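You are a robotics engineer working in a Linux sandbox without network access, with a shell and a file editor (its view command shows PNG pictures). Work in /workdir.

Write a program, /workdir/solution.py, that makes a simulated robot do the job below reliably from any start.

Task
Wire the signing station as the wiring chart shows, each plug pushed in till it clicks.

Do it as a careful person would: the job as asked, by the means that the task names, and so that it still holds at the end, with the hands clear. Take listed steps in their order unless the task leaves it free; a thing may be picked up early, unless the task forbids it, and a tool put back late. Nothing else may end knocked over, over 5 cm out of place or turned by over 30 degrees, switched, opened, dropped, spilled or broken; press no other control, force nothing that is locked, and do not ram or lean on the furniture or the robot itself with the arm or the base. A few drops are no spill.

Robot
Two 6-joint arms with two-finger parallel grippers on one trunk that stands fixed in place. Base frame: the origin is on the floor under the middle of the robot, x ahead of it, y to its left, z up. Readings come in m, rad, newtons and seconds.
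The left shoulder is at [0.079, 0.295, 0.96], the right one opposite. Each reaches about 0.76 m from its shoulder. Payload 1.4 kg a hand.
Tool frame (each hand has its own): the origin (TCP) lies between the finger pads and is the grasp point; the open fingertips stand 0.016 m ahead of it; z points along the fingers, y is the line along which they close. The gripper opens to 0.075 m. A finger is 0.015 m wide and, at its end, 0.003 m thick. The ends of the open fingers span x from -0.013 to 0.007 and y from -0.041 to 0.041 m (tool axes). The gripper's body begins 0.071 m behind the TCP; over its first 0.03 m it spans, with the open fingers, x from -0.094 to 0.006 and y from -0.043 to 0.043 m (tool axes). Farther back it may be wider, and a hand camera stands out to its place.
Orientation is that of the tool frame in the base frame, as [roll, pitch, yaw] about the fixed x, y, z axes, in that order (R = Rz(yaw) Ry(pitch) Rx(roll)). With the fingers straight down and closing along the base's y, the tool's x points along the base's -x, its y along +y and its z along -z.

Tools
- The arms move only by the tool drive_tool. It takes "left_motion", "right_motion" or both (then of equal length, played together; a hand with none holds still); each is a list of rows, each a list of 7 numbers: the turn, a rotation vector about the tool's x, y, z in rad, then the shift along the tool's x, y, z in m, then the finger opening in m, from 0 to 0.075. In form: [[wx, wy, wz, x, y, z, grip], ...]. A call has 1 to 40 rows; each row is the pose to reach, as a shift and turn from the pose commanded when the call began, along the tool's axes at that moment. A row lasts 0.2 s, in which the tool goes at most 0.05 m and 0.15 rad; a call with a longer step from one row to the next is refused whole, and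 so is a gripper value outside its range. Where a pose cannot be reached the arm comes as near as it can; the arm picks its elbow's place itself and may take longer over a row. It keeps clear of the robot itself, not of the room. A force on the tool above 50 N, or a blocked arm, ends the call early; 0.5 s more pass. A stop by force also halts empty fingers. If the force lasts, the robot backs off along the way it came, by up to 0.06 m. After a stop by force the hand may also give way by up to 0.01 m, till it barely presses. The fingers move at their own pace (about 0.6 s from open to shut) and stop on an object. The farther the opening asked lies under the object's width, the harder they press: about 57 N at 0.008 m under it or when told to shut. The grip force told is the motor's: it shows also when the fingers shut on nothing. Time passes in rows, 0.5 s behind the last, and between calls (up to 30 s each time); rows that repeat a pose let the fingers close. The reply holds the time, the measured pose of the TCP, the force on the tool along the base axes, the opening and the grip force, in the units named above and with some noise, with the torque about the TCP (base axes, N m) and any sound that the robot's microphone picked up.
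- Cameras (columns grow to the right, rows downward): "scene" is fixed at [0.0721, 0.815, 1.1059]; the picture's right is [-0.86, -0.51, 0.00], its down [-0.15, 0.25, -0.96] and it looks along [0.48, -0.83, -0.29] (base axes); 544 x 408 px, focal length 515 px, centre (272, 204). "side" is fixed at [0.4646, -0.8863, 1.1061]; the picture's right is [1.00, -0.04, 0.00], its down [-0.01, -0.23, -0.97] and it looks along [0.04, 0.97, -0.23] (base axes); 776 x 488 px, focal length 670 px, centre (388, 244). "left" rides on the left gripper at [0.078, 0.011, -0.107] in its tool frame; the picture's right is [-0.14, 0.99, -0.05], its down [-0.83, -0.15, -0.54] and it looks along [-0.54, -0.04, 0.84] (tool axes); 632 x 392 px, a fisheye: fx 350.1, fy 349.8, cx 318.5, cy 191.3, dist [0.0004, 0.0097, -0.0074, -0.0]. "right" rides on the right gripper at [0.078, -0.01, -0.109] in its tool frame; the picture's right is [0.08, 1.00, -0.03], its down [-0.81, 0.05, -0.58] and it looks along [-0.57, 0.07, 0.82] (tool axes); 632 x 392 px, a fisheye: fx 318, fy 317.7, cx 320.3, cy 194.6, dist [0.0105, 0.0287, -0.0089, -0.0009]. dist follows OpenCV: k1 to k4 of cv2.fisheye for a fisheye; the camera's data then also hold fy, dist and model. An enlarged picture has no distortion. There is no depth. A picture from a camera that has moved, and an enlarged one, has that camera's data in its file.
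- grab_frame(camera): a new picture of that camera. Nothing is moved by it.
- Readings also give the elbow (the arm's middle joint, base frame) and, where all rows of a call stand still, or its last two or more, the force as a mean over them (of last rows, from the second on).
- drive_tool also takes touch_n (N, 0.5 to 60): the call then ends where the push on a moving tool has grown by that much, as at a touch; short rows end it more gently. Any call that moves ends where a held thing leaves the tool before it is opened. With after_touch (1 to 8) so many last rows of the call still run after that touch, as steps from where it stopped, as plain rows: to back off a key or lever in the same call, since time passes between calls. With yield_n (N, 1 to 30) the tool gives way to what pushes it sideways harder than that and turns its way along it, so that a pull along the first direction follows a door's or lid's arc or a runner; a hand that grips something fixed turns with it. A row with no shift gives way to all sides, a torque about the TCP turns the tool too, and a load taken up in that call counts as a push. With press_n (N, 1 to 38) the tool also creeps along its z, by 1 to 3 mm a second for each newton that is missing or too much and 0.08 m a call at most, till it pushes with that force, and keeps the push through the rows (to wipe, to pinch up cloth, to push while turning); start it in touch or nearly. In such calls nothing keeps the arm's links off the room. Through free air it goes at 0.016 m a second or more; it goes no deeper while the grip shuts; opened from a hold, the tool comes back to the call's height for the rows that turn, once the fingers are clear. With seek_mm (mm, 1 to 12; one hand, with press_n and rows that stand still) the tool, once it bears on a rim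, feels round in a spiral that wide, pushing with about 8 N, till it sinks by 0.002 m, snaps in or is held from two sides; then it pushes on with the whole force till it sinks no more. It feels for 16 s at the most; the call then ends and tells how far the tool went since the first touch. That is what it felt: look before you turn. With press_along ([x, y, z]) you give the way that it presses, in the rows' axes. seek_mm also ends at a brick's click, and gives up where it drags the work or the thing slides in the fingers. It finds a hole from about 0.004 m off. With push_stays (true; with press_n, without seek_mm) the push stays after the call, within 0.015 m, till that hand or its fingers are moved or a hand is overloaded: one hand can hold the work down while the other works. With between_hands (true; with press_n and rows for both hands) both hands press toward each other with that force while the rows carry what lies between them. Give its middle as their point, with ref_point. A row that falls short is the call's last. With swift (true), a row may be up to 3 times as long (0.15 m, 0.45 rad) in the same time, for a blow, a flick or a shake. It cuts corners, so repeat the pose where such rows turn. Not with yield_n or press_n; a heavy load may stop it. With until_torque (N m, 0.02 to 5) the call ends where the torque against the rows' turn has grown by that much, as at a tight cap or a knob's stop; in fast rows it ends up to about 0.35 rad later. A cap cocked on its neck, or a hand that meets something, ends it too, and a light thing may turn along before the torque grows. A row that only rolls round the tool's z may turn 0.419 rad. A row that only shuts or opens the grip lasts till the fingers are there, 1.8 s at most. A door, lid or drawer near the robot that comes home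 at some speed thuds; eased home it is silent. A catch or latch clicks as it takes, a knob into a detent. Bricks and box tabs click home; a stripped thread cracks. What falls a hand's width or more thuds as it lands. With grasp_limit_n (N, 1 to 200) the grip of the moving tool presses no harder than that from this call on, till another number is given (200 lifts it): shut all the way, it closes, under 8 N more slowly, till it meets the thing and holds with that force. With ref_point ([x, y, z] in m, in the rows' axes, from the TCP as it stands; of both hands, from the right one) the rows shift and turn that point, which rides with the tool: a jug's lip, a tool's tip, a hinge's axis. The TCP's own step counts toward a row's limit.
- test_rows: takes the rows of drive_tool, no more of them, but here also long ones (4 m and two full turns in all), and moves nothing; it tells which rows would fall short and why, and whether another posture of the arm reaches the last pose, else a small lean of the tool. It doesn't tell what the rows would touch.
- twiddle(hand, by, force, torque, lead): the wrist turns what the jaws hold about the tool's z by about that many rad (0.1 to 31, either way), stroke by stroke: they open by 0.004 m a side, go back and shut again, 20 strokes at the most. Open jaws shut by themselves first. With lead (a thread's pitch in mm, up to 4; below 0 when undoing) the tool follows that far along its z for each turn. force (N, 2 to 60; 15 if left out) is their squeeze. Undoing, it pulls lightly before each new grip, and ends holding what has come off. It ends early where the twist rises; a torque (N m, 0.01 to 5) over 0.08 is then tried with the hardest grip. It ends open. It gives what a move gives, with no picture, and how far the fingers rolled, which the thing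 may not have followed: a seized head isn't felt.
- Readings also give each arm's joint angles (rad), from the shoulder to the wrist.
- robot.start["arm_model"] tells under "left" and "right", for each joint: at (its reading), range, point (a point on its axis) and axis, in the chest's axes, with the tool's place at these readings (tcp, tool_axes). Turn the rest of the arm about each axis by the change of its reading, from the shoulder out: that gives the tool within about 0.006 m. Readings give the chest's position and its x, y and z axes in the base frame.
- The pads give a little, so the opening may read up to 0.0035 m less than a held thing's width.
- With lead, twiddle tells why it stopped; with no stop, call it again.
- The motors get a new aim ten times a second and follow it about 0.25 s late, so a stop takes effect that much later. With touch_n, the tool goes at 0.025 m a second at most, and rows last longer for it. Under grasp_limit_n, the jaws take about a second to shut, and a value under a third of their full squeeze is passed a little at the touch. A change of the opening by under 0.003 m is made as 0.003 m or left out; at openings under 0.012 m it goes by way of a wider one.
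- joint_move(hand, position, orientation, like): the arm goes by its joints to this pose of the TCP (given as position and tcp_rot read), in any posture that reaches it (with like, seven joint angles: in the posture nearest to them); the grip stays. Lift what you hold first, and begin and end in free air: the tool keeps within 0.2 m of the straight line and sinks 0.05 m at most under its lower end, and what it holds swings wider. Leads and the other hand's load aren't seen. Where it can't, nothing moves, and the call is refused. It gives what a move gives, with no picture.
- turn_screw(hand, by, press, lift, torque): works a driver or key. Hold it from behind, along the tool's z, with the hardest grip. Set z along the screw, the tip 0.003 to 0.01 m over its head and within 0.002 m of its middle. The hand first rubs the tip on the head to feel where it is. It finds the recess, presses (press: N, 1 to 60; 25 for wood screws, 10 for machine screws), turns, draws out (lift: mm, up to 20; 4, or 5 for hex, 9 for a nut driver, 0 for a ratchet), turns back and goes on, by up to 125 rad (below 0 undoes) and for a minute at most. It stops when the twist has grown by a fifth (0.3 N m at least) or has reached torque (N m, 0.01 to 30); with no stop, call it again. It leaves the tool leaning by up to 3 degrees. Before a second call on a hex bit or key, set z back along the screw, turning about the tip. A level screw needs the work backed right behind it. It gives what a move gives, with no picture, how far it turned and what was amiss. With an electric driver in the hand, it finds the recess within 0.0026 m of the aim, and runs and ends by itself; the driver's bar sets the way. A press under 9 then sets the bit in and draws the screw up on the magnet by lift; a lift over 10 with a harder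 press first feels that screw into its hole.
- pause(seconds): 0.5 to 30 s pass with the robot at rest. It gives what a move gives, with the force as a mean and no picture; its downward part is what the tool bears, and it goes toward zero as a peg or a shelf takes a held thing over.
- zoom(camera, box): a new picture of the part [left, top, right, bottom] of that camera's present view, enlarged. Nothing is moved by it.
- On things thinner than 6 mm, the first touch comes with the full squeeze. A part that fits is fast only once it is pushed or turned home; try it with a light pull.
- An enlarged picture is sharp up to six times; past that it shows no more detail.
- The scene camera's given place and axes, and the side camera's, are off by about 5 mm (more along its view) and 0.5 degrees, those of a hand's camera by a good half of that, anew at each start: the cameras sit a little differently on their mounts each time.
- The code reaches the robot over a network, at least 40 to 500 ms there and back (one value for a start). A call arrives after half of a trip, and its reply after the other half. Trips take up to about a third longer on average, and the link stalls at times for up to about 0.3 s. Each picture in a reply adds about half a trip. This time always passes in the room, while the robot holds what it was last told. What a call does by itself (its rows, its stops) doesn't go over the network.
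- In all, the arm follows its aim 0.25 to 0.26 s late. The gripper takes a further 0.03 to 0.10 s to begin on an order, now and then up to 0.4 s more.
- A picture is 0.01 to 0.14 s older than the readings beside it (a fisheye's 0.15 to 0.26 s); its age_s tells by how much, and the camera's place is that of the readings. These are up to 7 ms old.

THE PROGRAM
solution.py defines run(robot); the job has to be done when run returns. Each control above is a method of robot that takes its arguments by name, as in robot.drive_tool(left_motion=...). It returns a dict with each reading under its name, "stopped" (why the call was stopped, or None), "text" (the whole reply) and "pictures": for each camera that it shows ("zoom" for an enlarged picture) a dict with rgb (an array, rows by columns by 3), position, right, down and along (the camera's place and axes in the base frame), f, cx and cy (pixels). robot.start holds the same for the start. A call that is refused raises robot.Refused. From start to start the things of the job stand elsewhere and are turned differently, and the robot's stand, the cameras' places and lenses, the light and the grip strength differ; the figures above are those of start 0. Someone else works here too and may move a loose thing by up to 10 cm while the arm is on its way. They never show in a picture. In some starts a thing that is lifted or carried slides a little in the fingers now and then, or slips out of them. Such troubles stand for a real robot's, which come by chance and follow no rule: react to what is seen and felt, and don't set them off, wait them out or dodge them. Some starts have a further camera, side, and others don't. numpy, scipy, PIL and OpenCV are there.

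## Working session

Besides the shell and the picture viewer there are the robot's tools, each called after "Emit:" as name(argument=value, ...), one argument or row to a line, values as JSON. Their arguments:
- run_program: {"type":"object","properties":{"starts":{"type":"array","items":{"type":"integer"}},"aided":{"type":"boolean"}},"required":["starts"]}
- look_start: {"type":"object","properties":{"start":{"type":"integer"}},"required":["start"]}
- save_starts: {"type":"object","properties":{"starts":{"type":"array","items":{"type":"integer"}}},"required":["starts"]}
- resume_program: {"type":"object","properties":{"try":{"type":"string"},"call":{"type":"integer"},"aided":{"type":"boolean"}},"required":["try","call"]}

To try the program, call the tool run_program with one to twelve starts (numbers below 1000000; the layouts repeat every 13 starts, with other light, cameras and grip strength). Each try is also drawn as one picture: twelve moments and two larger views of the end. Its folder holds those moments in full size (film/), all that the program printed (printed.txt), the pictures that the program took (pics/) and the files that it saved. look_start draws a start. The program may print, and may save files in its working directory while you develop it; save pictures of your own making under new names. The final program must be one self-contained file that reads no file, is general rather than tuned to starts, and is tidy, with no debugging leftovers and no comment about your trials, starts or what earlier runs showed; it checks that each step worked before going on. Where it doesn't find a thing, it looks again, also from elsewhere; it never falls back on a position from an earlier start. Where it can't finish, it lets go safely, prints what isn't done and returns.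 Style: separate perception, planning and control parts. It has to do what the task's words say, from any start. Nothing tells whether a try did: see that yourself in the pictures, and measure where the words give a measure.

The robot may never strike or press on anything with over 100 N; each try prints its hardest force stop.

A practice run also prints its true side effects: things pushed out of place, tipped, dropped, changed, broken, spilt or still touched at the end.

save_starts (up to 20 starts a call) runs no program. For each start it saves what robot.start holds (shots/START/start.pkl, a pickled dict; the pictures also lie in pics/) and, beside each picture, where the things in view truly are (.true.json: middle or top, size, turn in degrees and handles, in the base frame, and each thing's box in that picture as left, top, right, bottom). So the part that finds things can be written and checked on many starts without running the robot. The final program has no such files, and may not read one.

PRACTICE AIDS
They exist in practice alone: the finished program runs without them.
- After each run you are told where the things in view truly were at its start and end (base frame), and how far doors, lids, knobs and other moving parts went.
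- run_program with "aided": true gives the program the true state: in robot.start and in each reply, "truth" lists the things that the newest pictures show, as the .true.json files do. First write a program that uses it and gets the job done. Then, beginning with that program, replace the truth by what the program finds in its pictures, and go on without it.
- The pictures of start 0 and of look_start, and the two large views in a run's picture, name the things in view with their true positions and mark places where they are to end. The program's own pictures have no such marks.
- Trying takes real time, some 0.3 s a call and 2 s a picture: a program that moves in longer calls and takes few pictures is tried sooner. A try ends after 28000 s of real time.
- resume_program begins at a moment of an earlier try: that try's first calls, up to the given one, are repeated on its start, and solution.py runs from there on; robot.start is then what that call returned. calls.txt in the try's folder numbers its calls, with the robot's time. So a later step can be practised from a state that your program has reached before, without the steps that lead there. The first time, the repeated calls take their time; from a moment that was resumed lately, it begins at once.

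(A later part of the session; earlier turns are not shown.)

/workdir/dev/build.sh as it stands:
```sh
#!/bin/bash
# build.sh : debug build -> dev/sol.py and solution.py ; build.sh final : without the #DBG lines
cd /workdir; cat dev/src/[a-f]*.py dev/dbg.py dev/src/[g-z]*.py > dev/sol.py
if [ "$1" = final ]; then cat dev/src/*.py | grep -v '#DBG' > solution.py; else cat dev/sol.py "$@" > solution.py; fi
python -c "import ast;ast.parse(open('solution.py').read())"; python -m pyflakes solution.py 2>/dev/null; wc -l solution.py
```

View /workdir/runs/031_start208/film.png

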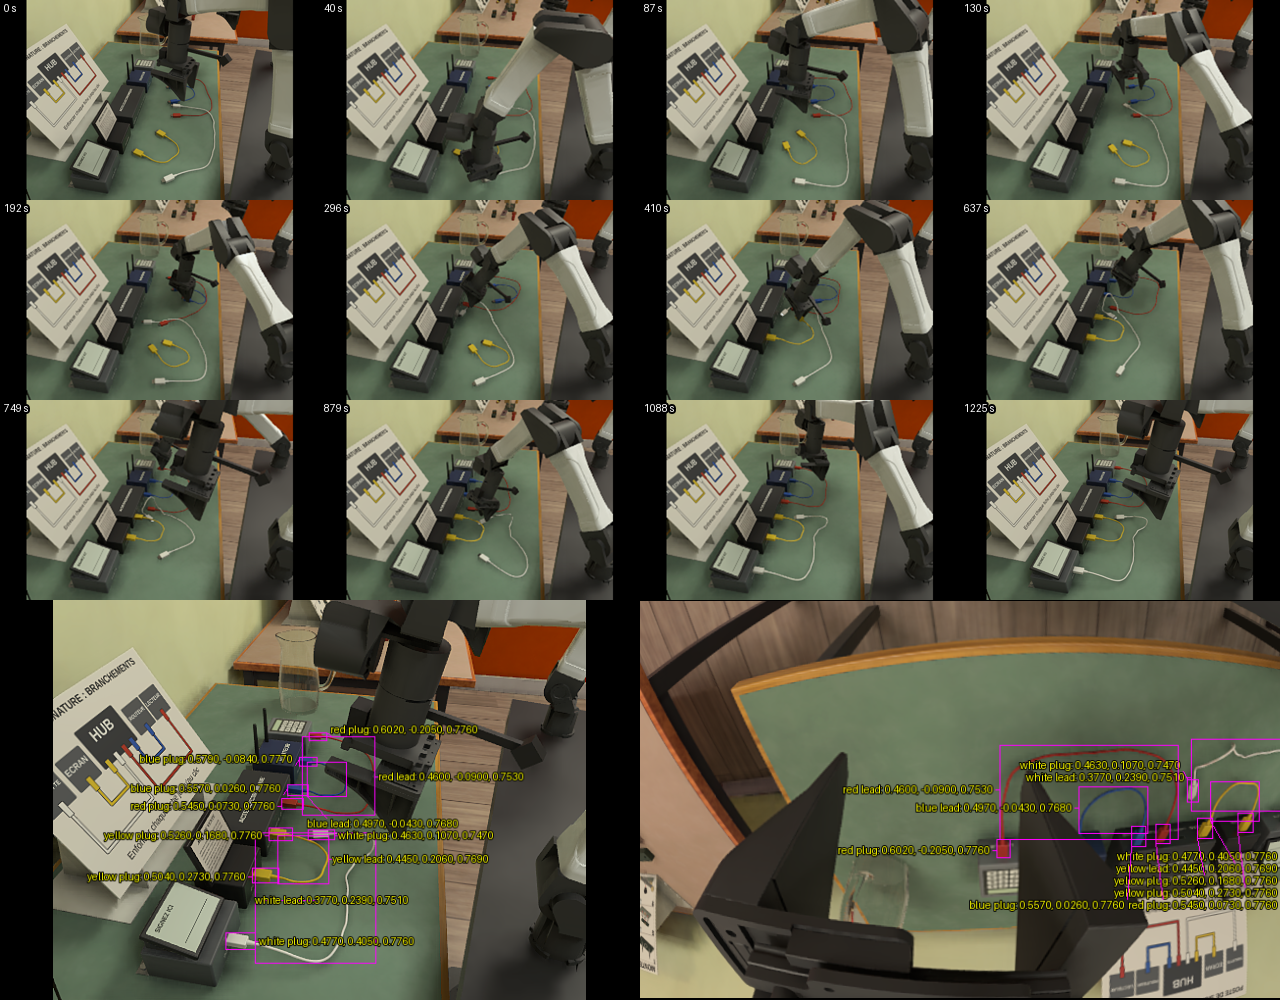

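```bash
cd /workdir; ls -la runs/031_start208 runs/031_start201; awk -F'[][]' '$2>=140 && $2<=200' runs/031_start208/dbg.txt | grep -v look | cut -c1-230
```

```text
runs/031_start201:
total 5868
drwxr-xr-x   2 agent agent    4096 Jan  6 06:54 .
drwxr-xr-x 119 agent agent    4096 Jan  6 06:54 ..
-rw-r--r--   1 agent agent   16094 Jan  1  1970 calls.txt
-rw-r--r--   1 agent agent   72950 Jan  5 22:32 dbg.txt
-rw-r--r--   1 agent agent 1434981 Jan  1  1970 film.png
-rw-r--r--   1 agent agent 4376235 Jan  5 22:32 log.pkl
-rw-r--r--   1 agent agent      29 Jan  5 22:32 printed.txt
-rw-r--r--   1 agent agent   88046 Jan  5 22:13 solution.py

runs/031_start208:
total 6084
drwxr-xr-x   2 agent agent    4096 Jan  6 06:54 .
drwxr-xr-x 119 agent agent    4096 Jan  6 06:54 ..
-rw-r--r--   1 agent agent   14882 Jan  1  1970 calls.txt
-rw-r--r--   1 agent agent   43496 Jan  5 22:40 dbg.txt
-rw-r--r--   1 agent agent 1485141 Jan  1  1970 film.png
-rw-r--r--   1 agent agent 4576619 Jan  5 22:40 log.pkl
-rw-r--r--   1 agent agent     113 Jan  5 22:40 printed.txt
-rw-r--r--   1 agent agent   88046 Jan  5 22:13 solution.py
[140] SURVEY 2 2 {0: [-0.14, 0.308, 0.223], 3: [-0.045, 0.059, 0.187], 4: [-0.111, 0.051, 0.569], 1: [-0.092, 0.189, -0.792], 2: [-0.138, 0.154, -0.202], 5: [-0.156, -0.099, 0.387]}
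[143] SURVEY 4 2 {3: [-0.045, 0.059, 0.211], 4: [-0.111, 0.052, 0.582], 7: [-0.081, -0.296, 0.017], 5: [-0.155, -0.098, 0.41], 6: [-0.108, -0.208, 0.441]}
[145] test every row is in reach
[145] WIRE red 4 left [-0.111  0.052  0.005] play 8.0 cost -0.8
[147] TAKE 40 1.0 miss [-2.631 -2.811 -0.173] at [-111.051   52.02     5.647] [ 0.515  0.253 32.195] [-0.207  0.963  1.5  ]
[149] TAKE 11 1.0 miss [-2.644 -1.198 -0.265] at [-109.59    53.923    5.765] [ 0.316  0.42  32.418] [-0.343 -1.154  1.2  ]
[151] TAKE 11 1.0 miss [-0.608 -0.517  0.211] at [-109.57    54.138    5.764] [ 0.511  0.48  32.479] [-1.188 -1.284  1.   ]
[153] TAKE 0 1.0 miss [-0.928 -0.565  1.076] at [-109.872   54.096    5.708] [ 0.586  0.135 32.359] [-0.628 -0.073  2.3  ]
[154] GAP -0.5
[156]   HELD 0.83 tip [-89.614  -2.356 -10.134] rpy [ 1.616  6.625 32.244] inhand [ 1.036 -0.238  6.491  0.207  5.97  -0.094] kin [-89.125  -2.597  -9.728] F [-0.592 -0.387 -2.2  ]
[158]   HELD 0.88 tip [-27.988   3.162  -2.782] rpy [0.317 3.102 0.251] inhand [1.298 1.846 7.013 0.173 8.732 0.092] kin [-27.969   3.058  -2.732] F [-1.676  1.269  1.5  ]
[160]   HELD 0.92 tip [-10.911  -5.309  -2.62 ] rpy [-0.     4.249 -1.248] inhand [ 1.709  1.998  7.644  0.189 11.91  -0.162] kin [-9.209 -3.11  -2.478] F [-4.678  3.53   0.4  ]
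[162]   HELD 0.55 tip [-11.08    0.758  -5.855] rpy [ 1.169  1.612 -0.546] inhand [ 1.688  0.     7.588  0.034 11.915 -0.012] kin [-9.642  2.271 -5.593] F [-5.835  2.863  1.4  ]
[164]   HELD 0.55 tip [-11.045   0.42   -6.318] rpy [ 0.894  1.756 -0.602] inhand [ 1.708 -0.     7.641  0.033 11.91  -0.011] kin [-9.665  1.815 -6.128] F [-5.652  3.239  1.8  ]
[166]   HELD 0.5 tip [-10.969   0.569  -6.073] rpy [ 0.887  2.038 -1.041] inhand [ 1.722 -0.     7.678  0.029 11.908 -0.01 ] kin [-9.302  1.822 -5.693] F [-7.212  2.144  1.1  ]
[168]   HELD 0.5 tip [-10.95    0.897  -5.981] rpy [ 0.642  1.79  -0.834] inhand [ 1.74  -0.     7.727  0.028 11.904 -0.01 ] kin [-9.418  2.107 -5.829] F [-8.141  3.062  1.8  ]
[170]   HELD 0.45 tip [-10.913   0.383  -5.609] rpy [ 0.847  1.781 -0.748] inhand [ 1.759 -0.     7.777  0.024 11.9   -0.009] kin [-9.345  1.578 -5.235] F [-9.473  3.044  1.9  ]
[172]   HELD 0.76 tip [-10.699  -0.072  -1.51 ] rpy [ 1.089  3.663 -0.631] inhand [ 2.904  0.001 13.377  0.111 13.741 -0.035] kin [-9.302  0.928 -0.999] F [-10.212   3.412   2.   ]
[174]   HELD 0.64 tip [-10.827   1.919  -8.443] rpy [ 0.84  -2.264 -1.024] inhand [ 1.609  1.807  7.561 -0.015  9.859 -0.197] kin [-9.318  3.029 -8.285] F [-12.453   4.407   3.5  ]
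[176]   HELD 0.81 tip [-10.682  -0.505  -5.479] rpy [ 0.766  1.712 -0.582] inhand [ 1.68  -0.001  7.759  0.074  9.844 -0.027] kin [-9.034  0.608 -4.97 ] F [-11.503   3.591   2.1  ]
[178]   HELD 0.81 tip [-10.587  -0.356  -5.683] rpy [ 0.512  1.821 -0.912] inhand [ 1.705 -0.     7.829  0.07   9.839 -0.026] kin [-8.741  0.774 -4.997] F [-13.045   4.029   2.7  ]
[178] SETBACK the plug cannot be lined up with its socket
[186] SURVEY 2 2 {0: [-0.139, 0.309, 0.796], 3: [-0.017, 0.008, 1.105], 4: [-0.06, -0.024, -0.078], 1: [-0.092, 0.189, -0.794], 2: [-0.138, 0.154, -0.204], 5: [-0.148, -0.097, 0.434]}
[188] SURVEY 1 2 {0: [-0.139, 0.308, 0.797], 3: [-0.017, 0.007, 1.162], 4: [-0.06, -0.023, -0.073], 1: [-0.092, 0.188, -0.791], 2: [-0.138, 0.154, -0.203], 5: [-0.148, -0.097, 0.439]}
[189] test every row is in reach
[189] WIRE yellow 1 left [-0.092  0.188  0.005] play 8.0 cost -0.8
[191] TAKE 40 1.0 miss [ 1.862 -2.525 -1.153] at [-91.136 187.707   6.036] [ -1.025  -0.038 -45.602] [-0.023 -1.53   1.9  ]
[193] TAKE 12 0.99 miss [ 2.434 -2.631  1.242] at [-90.073 189.228   6.031] [ -0.778   0.119 -45.342] [-0.517 -0.502  1.3  ]
[195] TAKE 12 0.99 miss [-0.597 -0.536 -0.554] at [-89.83  189.095   6.041] [ -0.7     0.086 -45.419] [-0.029 -0.608  1.2  ]
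[197] TAKE 0 0.98 miss [-1.232 -0.771  1.108] at [-89.44  189.088   6.191] [ -0.875   0.025 -45.518] [ 0.844 -1.307  1.4  ]
[198] GAP -0.8
[200]   HELD 0.98 tip [-70.624  -9.026  -7.567] rpy [  0.278   0.276 -45.091] inhand [ 0.156  0.085 -0.999 -0.293  0.373  0.188] kin [-70.492  -8.989  -7.485] F [-0.441 -0.621 -2.   ]
```

```bash
cd /workdir; awk -F'[][]' '($2>=368 && $2<=381) || ($2>=484 && $2<=497) || ($2>=606 && $2<=690)' runs/031_start208/dbg.txt | grep -v -e look -e test -e SEATED | cut -c1-200; cat dev/x_drop.py
```

```text
[368] WIRE red 4 left [-0.052 -0.029  0.005] play 8.0 cost -0.8
[370] TAKE 40 0.84 miss [ 2.6    1.183 -1.735] at [-52.27  -28.614   5.602] [ -0.442   0.288 -10.399] [-0.539  0.83   1.6  ]
[372] TAKE 11 0.85 miss [ 1.733 -0.725  1.94 ] at [-52.598 -28.492   5.851] [ -0.386   0.434 -10.29 ] [-0.495 -0.406  2.2  ]
[374] TAKE 0 0.85 miss [ 2.412 -3.287  1.627] at [-51.481 -26.817   5.869] [ -0.005   0.352 -10.842] [-0.433 -0.113  2.6  ]
[376] TAKE 0 0.85 miss [ 2.954 -3.655  1.321] at [-51.628 -26.95    6.003] [ -0.128   0.518 -10.975] [-0.676 -0.777  1.7  ]
[377] REPLY drive_tool {'stopped': 'stopped in row 1 (left hand): the force on the tool passed its limit at 50 N (the readings are from after the stop); the commanded pose is now the measured one', 's
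[378] GAP -0.7
[380]   HELD 0.7 tip [-37.955  -3.064 -17.525] rpy [  1.13    9.825 -10.554] inhand [-3.181 -0.526  6.019  0.2    7.625 -0.128] kin [-37.066  -3.366 -16.585] F [-1.788 -0.234 -1.9  ]
[485] SURVEY 3 2 {0: [-0.138, 0.219, -0.531], 3: [-0.103, 0.04, 0.751]}
[488] WIRE white 3 left [-0.103  0.04   0.005] play 8.0 cost -0.8
[490] TAKE 40 0.91 miss [-3.96  -5.83  -5.017] at [-104.931   47.127    9.723] [-25.937   0.479  43.353] [ 0.2   -1.473  1.   ]
[492] TAKE 11 1.0 miss [ 0.287 -1.078 -0.799] at [-105.73    45.677   10.725] [-31.784   0.54   43.864] [0.129 1.097 1.6  ]
[494] TAKE 0 1.0 miss [ 0.368 -0.567  0.252] at [-105.644   45.629   10.899] [-32.64    0.303  43.954] [ 0.128 -0.845  0.9  ]
[496] GAP 2.2
[496] SETBACK the fingers have not closed on the plug alone
[607] SURVEY 3 1 {3: [-0.086, 0.027, 0.255]}
[608] WIRE white 3 left [-0.086  0.027  0.005] play 8.0 cost -0.8
[610] TAKE 40 1.0 miss [ 5.317  0.07  -4.475] at [-89.324  26.415   9.925] [-29.199   0.668  15.133] [-0.922 -0.01   1.7  ]
[612] TAKE 11 1.0 miss [ 0.962 -1.064  1.718] at [-89.473  26.657  10.388] [-30.167   0.767  15.43 ] [-0.433 -0.113  1.1  ]
[614] TAKE 0 1.0 miss [ 0.859 -0.608 -2.015] at [-89.512  26.63   10.355] [-30.069   0.458  15.472] [-0.222 -0.566  0.2  ]
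[616] GAP 1.2
[616] SETBACK the fingers have not closed on the plug alone
[623] SURVEY 3 1 {3: [-0.088, 0.027, 0.274]}
[624] WIRE white 3 left [-0.088  0.027  0.005] play 8.0 cost -0.8
[626] TAKE 40 1.0 miss [ 1.889 -0.022 -5.323] at [-89.489  25.67    9.644] [-28.666   0.558  16.477] [-1.118  0.032  1.9  ]
[628] TAKE 11 1.0 miss [ 0.891 -0.533  0.599] at [-90.052  25.859  10.283] [-29.36    0.669  16.696] [-0.489  0.103  1.1  ]
[630] TAKE 0 0.99 miss [ 0.79  -0.193 -1.043] at [-90.101  25.635  10.298] [-29.41    0.336  16.803] [ 0.01  -0.922  2.1  ]
[632] GAP 2.2
[632] SETBACK the fingers have not closed on the plug alone
[639] SURVEY 3 1 {3: [-0.084, 0.023, 0.284]}
[642] WIRE white 3 left [-0.084  0.023  0.004] play 8.0 cost -0.8
[644] TAKE 40 0.96 miss [ 3.061 -2.526 -7.656] at [-89.001  25.6     9.056] [-29.151  -0.456  17.239] [ 0.489 -0.103  0.9  ]
[646] TAKE 11 1.0 miss [0.601 0.295 0.105] at [-89.804  25.284  10.184] [-29.777   0.502  16.834] [0.201 0.469 1.7  ]
[648] TAKE 0 1.0 miss [ 1.075 -0.026  0.316] at [-90.088  25.15   10.337] [-29.645   0.417  16.861] [0.222 0.566 1.2  ]
[650] GAP 2.2
[650] SETBACK the fingers have not closed on the plug alone
[657] SURVEY 3 1 {3: [-0.084, 0.023, 0.301]}
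[658] SHIFT white 3 left [-0.084  0.023  0.004] play 8.0 cost -1.7 [-0.084  0.023] [-0.085  0.024]
[663] GAP 19.4
[674] SURVEY 3 1 {3: [-0.086, 0.027, 0.242]}
[676] WIRE white 3 left [-0.086  0.027  0.005] play 8.0 cost -0.8
[678] TAKE 40 0.96 miss [ 3.327  2.125 -7.04 ] at [-89.825  25.602   9.266] [-30.191  -0.665  15.058] [ 0.391 -0.083  1.9  ]
[680] TAKE 11 1.0 miss [2.23  1.914 0.203] at [-91.155  23.446  10.567] [-30.53    0.573  14.334] [ 1.195 -0.15   2.   ]
[682] TAKE 11 1.0 miss [-1.16   1.958 -1.429] at [-91.625  23.478  10.844] [-30.438   0.651  14.399] [-0.602  0.536  0.7  ]
[684] TAKE 0 1.0 miss [-0.512  0.721  0.391] at [-91.431  23.498  10.663] [-30.358   0.447  14.367] [ 0.273 -0.16   1.2  ]
[686] GAP 2.2
[686] SETBACK the fingers have not closed on the plug alone

# practice only: lets each plug fall once on its way, to exercise the recovery
_carry=Job.carry;_done=set()
def _dropping(self,goal,height):
    key=round(goal[1,3]/.045)
    if key in _done: return _carry(self,goal,height)
    _done.add(key);h=self.hand;rng=np.random.default_rng(len(_done)+int(self.scale*1e4))
    mid=nudged(h.pose,rng.uniform(.2,1)*difference(goal,h.pose));mid[2,3]=rng.uniform(.05,.08)
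    h.move(shifted(h.pose,(mid[2,3]-h.pose[2,3])*Z),mid);h.set_grip(.035);h.set_grip(0);dbg('NOTE','drop');_carry(self,goal,height)
Job.carry=_dropping
```

```bash
cd /workdir; awk -F'[][]' '($2>=440 && $2<=452) || ($2>=585 && $2<=600) || ($2>=686 && $2<=700)' runs/031_start201/dbg.txt | grep -v -e look -e SEATED | cut -c1-260 | awk '{k=$2" "$3" "$4" "$5" "$6" "$7" "$8" "$9" "$10; if(k!=p)print; p=k}' | head -40
```

```text
[440] test left hand would fall short: row 1, 2, 3, 4 (row 1: the arm would meet the robot's body; short by 0.062 m and 0.087 rad; another posture of the arm reaches the last pose)
[442] test left hand would fall short: row 2, 3, 4 (row 2: the arm would meet the robot's body; short by 0.014 m and 0.0 rad; another posture of the arm reaches the last pose)
[443] test left hand would fall short: row 2, 3 (row 2: the arm would meet the robot's body; short by 0.014 m and 0.0 rad; another posture of the arm reaches the last pose)
[445] test left hand would fall short: row 2, 3, 4 (row 2: the arm would meet the robot's body; short by 0.026 m and 0.0 rad; another posture of the arm reaches the last pose)
[448] test left hand would fall short: row 2, 3 (row 2: the arm would meet the robot's body; short by 0.058 m and 0.0 rad; another posture of the arm reaches the last pose)
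[449] test left hand would fall short: row 2, 3, 4 (row 2: the arm would meet the robot's body; short by 0.058 m and 0.0 rad; another posture of the arm reaches the last pose)
[452] SETBACK the plug cannot be reached
[585] test left hand would fall short: row 2, 3, 4 (row 2: the arm would meet the robot's body; short by 0.034 m and 0.0 rad; another posture of the arm reaches the last pose)
[587] SETBACK the plug cannot be reached
[593] SURVEY 0 1 {0: [-0.186, 0.259, -0.415]}
[594] test every row is in reach
[594] SHIFT white 0 left [-0.186  0.259  0.005] play 8.0 cost -1.7 [-0.186  0.259] [-0.085  0.309]
[597] REPLY drive_tool {'left hand out of reach, approached as far as the arm can': "row 3 (row 3: the arm would meet the robot's body; short by 0.008 m and 0.0 rad)"}
[597] SETBACK the arm does not reach
[686] test left hand would fall short: row 2, 3, 4 (row 2: the arm would meet the robot's body; short by 0.029 m and 0.0 rad; another posture of the arm reaches the last pose)
[687] test left hand would fall short: row 1, 2, 3, 4 (row 1: the arm would meet the robot's body; short by 0.047 m and 0.035 rad; another posture of the arm reaches the last pose)
[690] test every row is in reach
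[690] SHIFT white 0 left [-0.186  0.258  0.005] play 8.0 cost 0.5 [-0.186  0.258] [-0.085  0.308]
[695] GAP 2.4
```

```bash
cd /workdir; cp -r dev/src dev/src_031; dev/build.sh
```

```text
1706 solution.py
```

Emit:
run_program(
  starts=[300,301,302,303,304,305,306,307,308,309,310,311],
)

```text
start 300: the program ran to its end; ended at 577 s after 346 calls; force stops 0; side effects: none; picture: runs/032_start300/film.png
truly, at the start (base frame, m): white lead middle [0.255, 0.165, 0.744]; white plug middle [0.417, 0.098, 0.747], turned -89.0 degrees; white plug middle [0.32, 0.322, 0.747], turned -74.0 degrees; yellow lead middle [0.395, 0.175, 0.745]; yellow plug middle [0.467, 0.181, 0.748], turned -34.0 degrees; yellow plug middle [0.444, 0.231, 0.748], turned -87.0 degrees; red lead middle [0.31, -0.232, 0.745]; red plug middle [0.367, -0.066, 0.748], turned -79.0 degrees; red plug middle [0.452, -0.286, 0.747], turned -40.0 degrees; blue lead middle [0.337, -0.089, 0.745]; blue plug middle [0.429, -0.057, 0.749], turned -110.0 degrees; blue plug middle [0.376, -0.178, 0.749], turned -127.0 degrees; wiring chart middle [0.754, 0.128, 0.916], turned -83.0 degrees
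truly, at the end (base frame, m): white lead middle [0.363, 0.168, 0.755]; white plug middle [0.493, 0.057, 0.78], turned -80.0 degrees; white plug middle [0.445, 0.344, 0.779], turned -81.0 degrees; yellow lead middle [0.407, 0.147, 0.772]; yellow plug middle [0.486, 0.104, 0.78], turned -80.0 degrees; yellow plug middle [0.467, 0.211, 0.78], turned -81.0 degrees; red lead middle [0.409, -0.147, 0.757]; red plug middle [0.501, 0.01, 0.78], turned -80.0 degrees; red plug middle [0.548, -0.27, 0.78], turned -81.0 degrees; blue lead middle [0.45, -0.109, 0.773]; blue plug middle [0.511, -0.036, 0.78], turned -80.0 degrees; blue plug middle [0.53, -0.149, 0.78], turned -80.0 degrees; tumbler middle [0.513, 0.541, 0.788], turned 145.0 degrees
All plugs have clicked home.

start 301: the program ran to its end; ended at 735 s after 386 calls; force stops 0; side effects: none; picture: runs/032_start301/film.png
truly, at the start (base frame, m): white lead middle [0.316, 0.141, 0.752]; white plug middle [0.32, -0.038, 0.755], turned -138.0 degrees; white plug middle [0.446, 0.153, 0.755], turned -146.0 degrees; yellow lead middle [0.361, 0.066, 0.752]; yellow plug middle [0.388, -0.006, 0.755], turned -113.0 degrees; yellow plug middle [0.428, 0.04, 0.755], turned -161.0 degrees; red lead middle [0.261, -0.211, 0.752]; red plug middle [0.43, -0.128, 0.755], turned -102.0 degrees; red plug middle [0.318, -0.387, 0.755], turned -132.0 degrees; blue lead middle [0.376, -0.232, 0.753]; blue plug middle [0.456, -0.243, 0.756], turned -135.0 degrees; blue plug middle [0.402, -0.324, 0.756], turned -147.0 degrees; tumbler middle [0.645, -0.429, 0.796], turned 89.0 degrees
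truly, at the end (base frame, m): white lead middle [0.405, 0.061, 0.761]; white plug middle [0.474, -0.105, 0.786], turned -103.0 degrees; white plug middle [0.535, 0.18, 0.786], turned -102.0 degrees; yellow lead middle [0.428, 0.008, 0.78]; yellow plug middle [0.484, -0.061, 0.787], turned -101.0 degrees; yellow plug middle [0.507, 0.048, 0.787], turned -103.0 degrees; red lead middle [0.322, -0.27, 0.763]; red plug middle [0.465, -0.151, 0.786], turned -101.0 degrees; red plug middle [0.406, -0.43, 0.786], turned -102.0 degrees; blue lead middle [0.375, -0.24, 0.781]; blue plug middle [0.457, -0.197, 0.788], turned -102.0 degrees; blue plug middle [0.433, -0.31, 0.787], turned -102.0 degrees
All plugs have clicked home.

start 302: the program ran to its end; ended at 667 s after 374 calls; force stops 0; side effects: none; picture: runs/032_start302/film.png
truly, at the start (base frame, m): white lead middle [0.287, 0.313, 0.739]; white plug middle [0.444, 0.196, 0.742], turned -87.0 degrees; white plug middle [0.374, 0.437, 0.742], turned -93.0 degrees; yellow lead middle [0.349, 0.331, 0.739]; yellow plug middle [0.424, 0.3, 0.742], turned -73.0 degrees; yellow plug middle [0.416, 0.397, 0.742], turned -71.0 degrees; red lead middle [0.431, 0.011, 0.739]; red plug middle [0.54, 0.15, 0.742], turned -132.0 degrees; red plug middle [0.508, -0.144, 0.742], turned -69.0 degrees; blue lead middle [0.451, -0.016, 0.741]; blue plug middle [0.52, 0.017, 0.743], turned -107.0 degrees; blue plug middle [0.528, -0.04, 0.743], turned -68.0 degrees; toilet cleaner bottle middle [0.681, -0.33, 0.87], turned -167.0 degrees; tumbler middle [0.392, 0.667, 0.782], turned 18.0 degrees
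truly, at the end (base frame, m): white lead middle [0.386, 0.3, 0.751]; white plug middle [0.533, 0.185, 0.776], turned -76.0 degrees; white plug middle [0.463, 0.466, 0.776], turned -75.0 degrees; yellow lead middle [0.439, 0.268, 0.769]; yellow plug middle [0.521, 0.233, 0.776], turned -76.0 degrees; yellow plug middle [0.496, 0.335, 0.776], turned -76.0 degrees; red lead middle [0.463, -0.03, 0.751]; red plug middle [0.545, 0.137, 0.776], turned -76.0 degrees; red plug middle [0.614, -0.138, 0.776], turned -76.0 degrees; blue lead middle [0.501, 0.017, 0.767]; blue plug middle [0.559, 0.089, 0.776], turned -76.0 degrees; blue plug middle [0.586, -0.018, 0.776], turned -76.0 degrees; tumbler middle [0.392, 0.667, 0.782], turned 18.0 degrees; toilet cleaner bottle middle [0.681, -0.33, 0.87], turned -167.0 degrees
All plugs have clicked home.

start 303: the program ran to its end; ended at 619 s after 384 calls; force stops 0; side effects: none; picture: runs/032_start303/film.png
truly, at the start (base frame, m): white lead middle [0.271, 0.286, 0.749]; white plug middle [0.464, 0.258, 0.752], turned -60.0 degrees; white plug middle [0.296, 0.428, 0.752], turned -79.0 degrees; yellow lead middle [0.325, 0.274, 0.749]; yellow plug middle [0.404, 0.304, 0.752], turned -32.0 degrees; yellow plug middle [0.329, 0.361, 0.752], turned -39.0 degrees; red lead middle [0.297, -0.042, 0.749]; red plug middle [0.33, 0.102, 0.752], turned -90.0 degrees; red plug middle [0.484, -0.178, 0.752], turned -102.0 degrees; blue lead middle [0.385, 0.048, 0.749]; blue plug middle [0.457, 0.076, 0.753], turned -111.0 degrees; blue plug middle [0.46, 0.015, 0.753], turned -74.0 degrees
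truly, at the end (base frame, m): white lead middle [0.365, 0.291, 0.759]; white plug middle [0.509, 0.178, 0.784], turned -78.0 degrees; white plug middle [0.448, 0.462, 0.784], turned -78.0 degrees; yellow lead middle [0.418, 0.264, 0.779]; yellow plug middle [0.499, 0.226, 0.785], turned -78.0 degrees; yellow plug middle [0.477, 0.33, 0.785], turned -78.0 degrees; red lead middle [0.436, -0.033, 0.761]; red plug middle [0.519, 0.131, 0.785], turned -78.0 degrees; red plug middle [0.578, -0.147, 0.785], turned -77.0 degrees; blue lead middle [0.471, 0.013, 0.777]; blue plug middle [0.531, 0.083, 0.785], turned -78.0 degrees; blue plug middle [0.554, -0.026, 0.785], turned -77.0 degrees; vacuum flask middle [0.626, 0.573, 0.879], turned 99.0 degrees
All plugs have clicked home.

start 304: the program ran to its end; ended at 670 s after 409 calls; force stops 0; side effects: none; picture: runs/032_start304/film.png
truly, at the start (base frame, m): white lead middle [0.445, 0.166, 0.751]; white plug middle [0.459, -0.001, 0.754], turned -121.0 degrees; white plug middle [0.544, 0.257, 0.754], turned -109.0 degrees; yellow lead middle [0.338, 0.107, 0.752]; yellow plug middle [0.363, 0.023, 0.755], turned -145.0 degrees; yellow plug middle [0.415, 0.085, 0.755], turned -136.0 degrees; red lead middle [0.253, -0.175, 0.751]; red plug middle [0.442, -0.093, 0.754], turned -105.0 degrees; red plug middle [0.262, -0.369, 0.754], turned -130.0 degrees; blue lead middle [0.348, -0.242, 0.752]; blue plug middle [0.421, -0.291, 0.756], turned -163.0 degrees; blue plug middle [0.34, -0.325, 0.756], turned -143.0 degrees; wiring chart middle [0.753, -0.13, 0.909], turned -102.0 degrees
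truly, at the end (base frame, m): white lead middle [0.448, 0.088, 0.765]; white plug middle [0.494, -0.089, 0.787], turned -103.0 degrees; white plug middle [0.561, 0.193, 0.788], turned -103.0 degrees; yellow lead middle [0.448, 0.026, 0.781]; yellow plug middle [0.506, -0.042, 0.788], turned -104.0 degrees; yellow plug middle [0.53, 0.062, 0.788], turned -103.0 degrees; red lead middle [0.338, -0.244, 0.764]; red plug middle [0.483, -0.136, 0.788], turned -103.0 degrees; red plug middle [0.418, -0.413, 0.788], turned -104.0 degrees; blue lead middle [0.389, -0.222, 0.781]; blue plug middle [0.474, -0.185, 0.788], turned -103.0 degrees; blue plug middle [0.448, -0.293, 0.788], turned -103.0 degrees
All plugs have clicked home.

start 305: the program ran to its end; ended at 1496 s after 681 calls; force stops 0; side effects: none; picture: runs/032_start305/film.png
truly, at the start (base frame, m): white lead middle [0.21, 0.268, 0.736]; white plug middle [0.335, 0.159, 0.739], turned -67.0 degrees; white plug middle [0.309, 0.381, 0.739], turned -119.0 degrees; yellow lead middle [0.339, 0.266, 0.737]; yellow plug middle [0.417, 0.252, 0.74], turned -65.0 degrees; yellow plug middle [0.402, 0.303, 0.74], turned -101.0 degrees; red lead middle [0.323, -0.101, 0.736]; red plug middle [0.39, 0.048, 0.739], turned -79.0 degrees; red plug middle [0.492, -0.182, 0.739], turned -73.0 degrees; blue lead middle [0.371, -0.074, 0.737]; blue plug middle [0.421, -0.001, 0.741], turned -81.0 degrees; blue plug middle [0.462, -0.105, 0.741], turned -73.0 degrees; cream cleaner middle [0.475, 0.645, 0.841], turned -36.0 degrees
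truly, at the end (base frame, m): white lead middle [0.349, 0.269, 0.748]; white plug middle [0.485, 0.147, 0.773], turned -82.0 degrees; white plug middle [0.444, 0.434, 0.774], turned -81.0 degrees; yellow lead middle [0.399, 0.238, 0.768]; yellow plug middle [0.478, 0.197, 0.774], turned -82.0 degrees; yellow plug middle [0.463, 0.301, 0.774], turned -82.0 degrees; red lead middle [0.396, -0.058, 0.748]; red plug middle [0.492, 0.098, 0.773], turned -82.0 degrees; red plug middle [0.532, -0.183, 0.773], turned -81.0 degrees; blue lead middle [0.436, -0.018, 0.764]; blue plug middle [0.501, 0.048, 0.773], turned -82.0 degrees; blue plug middle [0.516, -0.06, 0.774], turned -81.0 degrees; cream cleaner middle [0.475, 0.645, 0.841], turned -36.0 degrees
Not done: the white plug in socket 1 from the left. Last setback: the plug has not clicked home.

start 306: the program ran to its end; ended at 655 s after 376 calls; force stops 0; side effects: none; picture: runs/032_start306/film.png
truly, at the start (base frame, m): white lead middle [0.323, 0.365, 0.747]; white plug middle [0.342, 0.18, 0.75], turned -115.0 degrees; white plug middle [0.483, 0.412, 0.75], turned -151.0 degrees; yellow lead middle [0.356, 0.307, 0.747]; yellow plug middle [0.398, 0.234, 0.75], turned -110.0 degrees; yellow plug middle [0.447, 0.326, 0.75], turned -110.0 degrees; red lead middle [0.307, -0.072, 0.747]; red plug middle [0.402, 0.119, 0.75], turned -61.0 degrees; red plug middle [0.418, -0.16, 0.75], turned -50.0 degrees; blue lead middle [0.351, 0.027, 0.748]; blue plug middle [0.443, 0.037, 0.751], turned -121.0 degrees; blue plug middle [0.384, -0.059, 0.751], turned -120.0 degrees
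truly, at the end (base frame, m): white lead middle [0.375, 0.286, 0.759]; white plug middle [0.507, 0.157, 0.783], turned -84.0 degrees; white plug middle [0.478, 0.447, 0.783], turned -84.0 degrees; yellow lead middle [0.426, 0.252, 0.776]; yellow plug middle [0.502, 0.205, 0.783], turned -84.0 degrees; yellow plug middle [0.491, 0.313, 0.783], turned -84.0 degrees; red lead middle [0.409, -0.039, 0.759]; red plug middle [0.512, 0.11, 0.783], turned -84.0 degrees; red plug middle [0.54, -0.173, 0.782], turned -84.0 degrees; blue lead middle [0.452, -0.001, 0.775]; blue plug middle [0.518, 0.062, 0.783], turned -84.0 degrees; blue plug middle [0.529, -0.05, 0.783], turned -84.0 degrees
All plugs have clicked home.

start 307: the program ran to its end; ended at 565 s after 335 calls; force stops 0; side effects: none; picture: runs/032_start307/film.png
truly, at the start (base frame, m): white lead middle [0.272, 0.193, 0.746]; white plug middle [0.437, 0.103, 0.749], turned -97.0 degrees; white plug middle [0.35, 0.34, 0.748], turned -73.0 degrees; yellow lead middle [0.37, 0.151, 0.746]; yellow plug middle [0.419, 0.057, 0.749], turned -124.0 degrees; yellow plug middle [0.449, 0.204, 0.749], turned -98.0 degrees; red lead middle [0.261, -0.156, 0.745]; red plug middle [0.319, -0.013, 0.748], turned -76.0 degrees; red plug middle [0.44, -0.217, 0.748], turned -73.0 degrees; blue lead middle [0.363, -0.123, 0.746]; blue plug middle [0.449, -0.072, 0.75], turned -91.0 degrees; blue plug middle [0.419, -0.194, 0.75], turned -100.0 degrees
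truly, at the end (base frame, m): white lead middle [0.374, 0.175, 0.756]; white plug middle [0.497, 0.043, 0.78], turned -86.0 degrees; white plug middle [0.476, 0.333, 0.781], turned -85.0 degrees; yellow lead middle [0.418, 0.14, 0.773]; yellow plug middle [0.493, 0.091, 0.781], turned -86.0 degrees; yellow plug middle [0.485, 0.198, 0.781], turned -86.0 degrees; red lead middle [0.394, -0.154, 0.757]; red plug middle [0.5, -0.005, 0.781], turned -86.0 degrees; red plug middle [0.521, -0.288, 0.781], turned -86.0 degrees; blue lead middle [0.437, -0.115, 0.773]; blue plug middle [0.506, -0.053, 0.781], turned -86.0 degrees; blue plug middle [0.513, -0.166, 0.781], turned -85.0 degrees
All plugs have clicked home.

start 308: the program ran to its end; ended at 663 s after 387 calls; force stops 0; side effects: none; picture: runs/032_start308/film.png
truly, at the start (base frame, m): white lead middle [0.317, 0.118, 0.744]; white plug middle [0.383, -0.064, 0.747], turned -98.0 degrees; white plug middle [0.452, 0.302, 0.747], turned -73.0 degrees; yellow lead middle [0.371, 0.039, 0.745]; yellow plug middle [0.465, 0.008, 0.748], turned -96.0 degrees; yellow plug middle [0.42, 0.07, 0.748], turned -98.0 degrees; red lead middle [0.217, -0.223, 0.744]; red plug middle [0.351, -0.131, 0.747], turned -107.0 degrees; red plug middle [0.321, -0.378, 0.747], turned -117.0 degrees; blue lead middle [0.314, -0.204, 0.745]; blue plug middle [0.386, -0.166, 0.749], turned -106.0 degrees; blue plug middle [0.383, -0.276, 0.749], turned -111.0 degrees; wiring chart middle [0.729, -0.175, 0.908], turned -98.0 degrees; toilet cleaner bottle middle [0.617, -0.552, 0.875], turned -61.0 degrees
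truly, at the end (base frame, m): white lead middle [0.376, 0.098, 0.756]; white plug middle [0.477, -0.06, 0.779], turned -96.0 degrees; white plug middle [0.507, 0.23, 0.78], turned -97.0 degrees; yellow lead middle [0.417, 0.053, 0.774]; yellow plug middle [0.481, -0.011, 0.78], turned -98.0 degrees; yellow plug middle [0.492, 0.096, 0.78], turned -96.0 degrees; red lead middle [0.343, -0.242, 0.756]; red plug middle [0.472, -0.107, 0.78], turned -95.0 degrees; red plug middle [0.442, -0.389, 0.78], turned -96.0 degrees; blue lead middle [0.391, -0.204, 0.771]; blue plug middle [0.469, -0.154, 0.78], turned -95.0 degrees; blue plug middle [0.457, -0.267, 0.779], turned -96.0 degrees
All plugs have clicked home.

start 309: the program ran to its end; ended at 644 s after 369 calls; force stops 0; side effects: none; picture: runs/032_start309/film.png
truly, at the start (base frame, m): white lead middle [0.276, 0.16, 0.741]; white plug middle [0.41, 0.002, 0.744], turned -108.0 degrees; white plug middle [0.378, 0.267, 0.744], turned -115.0 degrees; yellow lead middle [0.277, 0.124, 0.742]; yellow plug middle [0.36, 0.09, 0.745], turned -85.0 degrees; yellow plug middle [0.328, 0.205, 0.745], turned -59.0 degrees; red lead middle [0.245, -0.234, 0.741]; red plug middle [0.303, -0.076, 0.744], turned -116.0 degrees; red plug middle [0.381, -0.426, 0.744], turned -120.0 degrees; blue lead middle [0.337, -0.21, 0.742]; blue plug middle [0.403, -0.177, 0.746], turned -120.0 degrees; blue plug middle [0.408, -0.243, 0.746], turned -65.0 degrees
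truly, at the end (base frame, m): white lead middle [0.362, 0.109, 0.753]; white plug middle [0.48, -0.032, 0.777], turned -90.0 degrees; white plug middle [0.479, 0.259, 0.778], turned -90.0 degrees; yellow lead middle [0.408, 0.068, 0.77]; yellow plug middle [0.479, 0.017, 0.778], turned -90.0 degrees; yellow plug middle [0.479, 0.124, 0.778], turned -90.0 degrees; red lead middle [0.363, -0.233, 0.753]; red plug middle [0.48, -0.08, 0.777], turned -90.0 degrees; red plug middle [0.48, -0.364, 0.778], turned -90.0 degrees; blue lead middle [0.409, -0.188, 0.767]; blue plug middle [0.482, -0.13, 0.777], turned -89.0 degrees; blue plug middle [0.482, -0.241, 0.778], turned -89.0 degrees
All plugs have clicked home.

start 310: the program ran to its end; ended at 611 s after 343 calls; force stops 0; side effects: none; picture: runs/032_start310/film.png
truly, at the start (base frame, m): white lead middle [0.224, 0.285, 0.735]; white plug middle [0.32, 0.135, 0.738], turned -85.0 degrees; white plug middle [0.351, 0.381, 0.738], turned -123.0 degrees; yellow lead middle [0.329, 0.279, 0.735]; yellow plug middle [0.398, 0.245, 0.739], turned -87.0 degrees; yellow plug middle [0.407, 0.33, 0.739], turned -76.0 degrees; red lead middle [0.275, -0.13, 0.735]; red plug middle [0.35, 0.028, 0.738], turned -76.0 degrees; red plug middle [0.427, -0.241, 0.738], turned -61.0 degrees; blue lead middle [0.364, -0.085, 0.736]; blue plug middle [0.398, 0.01, 0.74], turned -48.0 degrees; blue plug middle [0.432, -0.076, 0.74], turned -23.0 degrees; water jug middle [0.637, -0.383, 0.837], turned -152.0 degrees; wiring chart middle [0.715, 0.211, 0.893], turned -74.0 degrees
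truly, at the end (base frame, m): white lead middle [0.308, 0.281, 0.747]; white plug middle [0.449, 0.159, 0.773], turned -81.0 degrees; white plug middle [0.402, 0.444, 0.773], turned -80.0 degrees; yellow lead middle [0.362, 0.247, 0.765]; yellow plug middle [0.441, 0.209, 0.773], turned -81.0 degrees; yellow plug middle [0.424, 0.311, 0.773], turned -80.0 degrees; red lead middle [0.364, -0.04, 0.748]; red plug middle [0.458, 0.109, 0.773], turned -81.0 degrees; red plug middle [0.504, -0.17, 0.773], turned -80.0 degrees; blue lead middle [0.404, -0.005, 0.763]; blue plug middle [0.468, 0.059, 0.773], turned -81.0 degrees; blue plug middle [0.486, -0.048, 0.773], turned -80.0 degrees; water jug middle [0.637, -0.383, 0.837], turned -152.0 degrees
All plugs have clicked home.

start 311: the program ran to its end; ended at 559 s after 328 calls; force stops 0; side effects: none; picture: runs/032_start311/film.png
truly, at the start (base frame, m): white lead middle [0.296, 0.126, 0.741]; white plug middle [0.451, 0.019, 0.743], turned -69.0 degrees; white plug middle [0.379, 0.277, 0.743], turned -65.0 degrees; yellow lead middle [0.358, 0.145, 0.741]; yellow plug middle [0.426, 0.114, 0.744], turned -69.0 degrees; yellow plug middle [0.429, 0.199, 0.744], turned -86.0 degrees; red lead middle [0.304, -0.138, 0.741]; red plug middle [0.415, -0.018, 0.743], turned -101.0 degrees; red plug middle [0.442, -0.268, 0.743], turned -96.0 degrees; blue lead middle [0.361, -0.167, 0.741]; blue plug middle [0.373, -0.089, 0.745], turned -52.0 degrees; blue plug middle [0.461, -0.152, 0.745], turned -63.0 degrees
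truly, at the end (base frame, m): white lead middle [0.393, 0.185, 0.752]; white plug middle [0.521, 0.036, 0.775], turned -84.0 degrees; white plug middle [0.492, 0.326, 0.775], turned -84.0 degrees; yellow lead middle [0.441, 0.13, 0.769]; yellow plug middle [0.516, 0.083, 0.776], turned -84.0 degrees; yellow plug middle [0.505, 0.192, 0.776], turned -84.0 degrees; red lead middle [0.422, -0.164, 0.752]; red plug middle [0.525, -0.011, 0.775], turned -84.0 degrees; red plug middle [0.554, -0.294, 0.775], turned -85.0 degrees; blue lead middle [0.466, -0.122, 0.768]; blue plug middle [0.532, -0.057, 0.776], turned -84.0 degrees; blue plug middle [0.543, -0.171, 0.775], turned -85.0 degrees
All plugs have clicked home.
```

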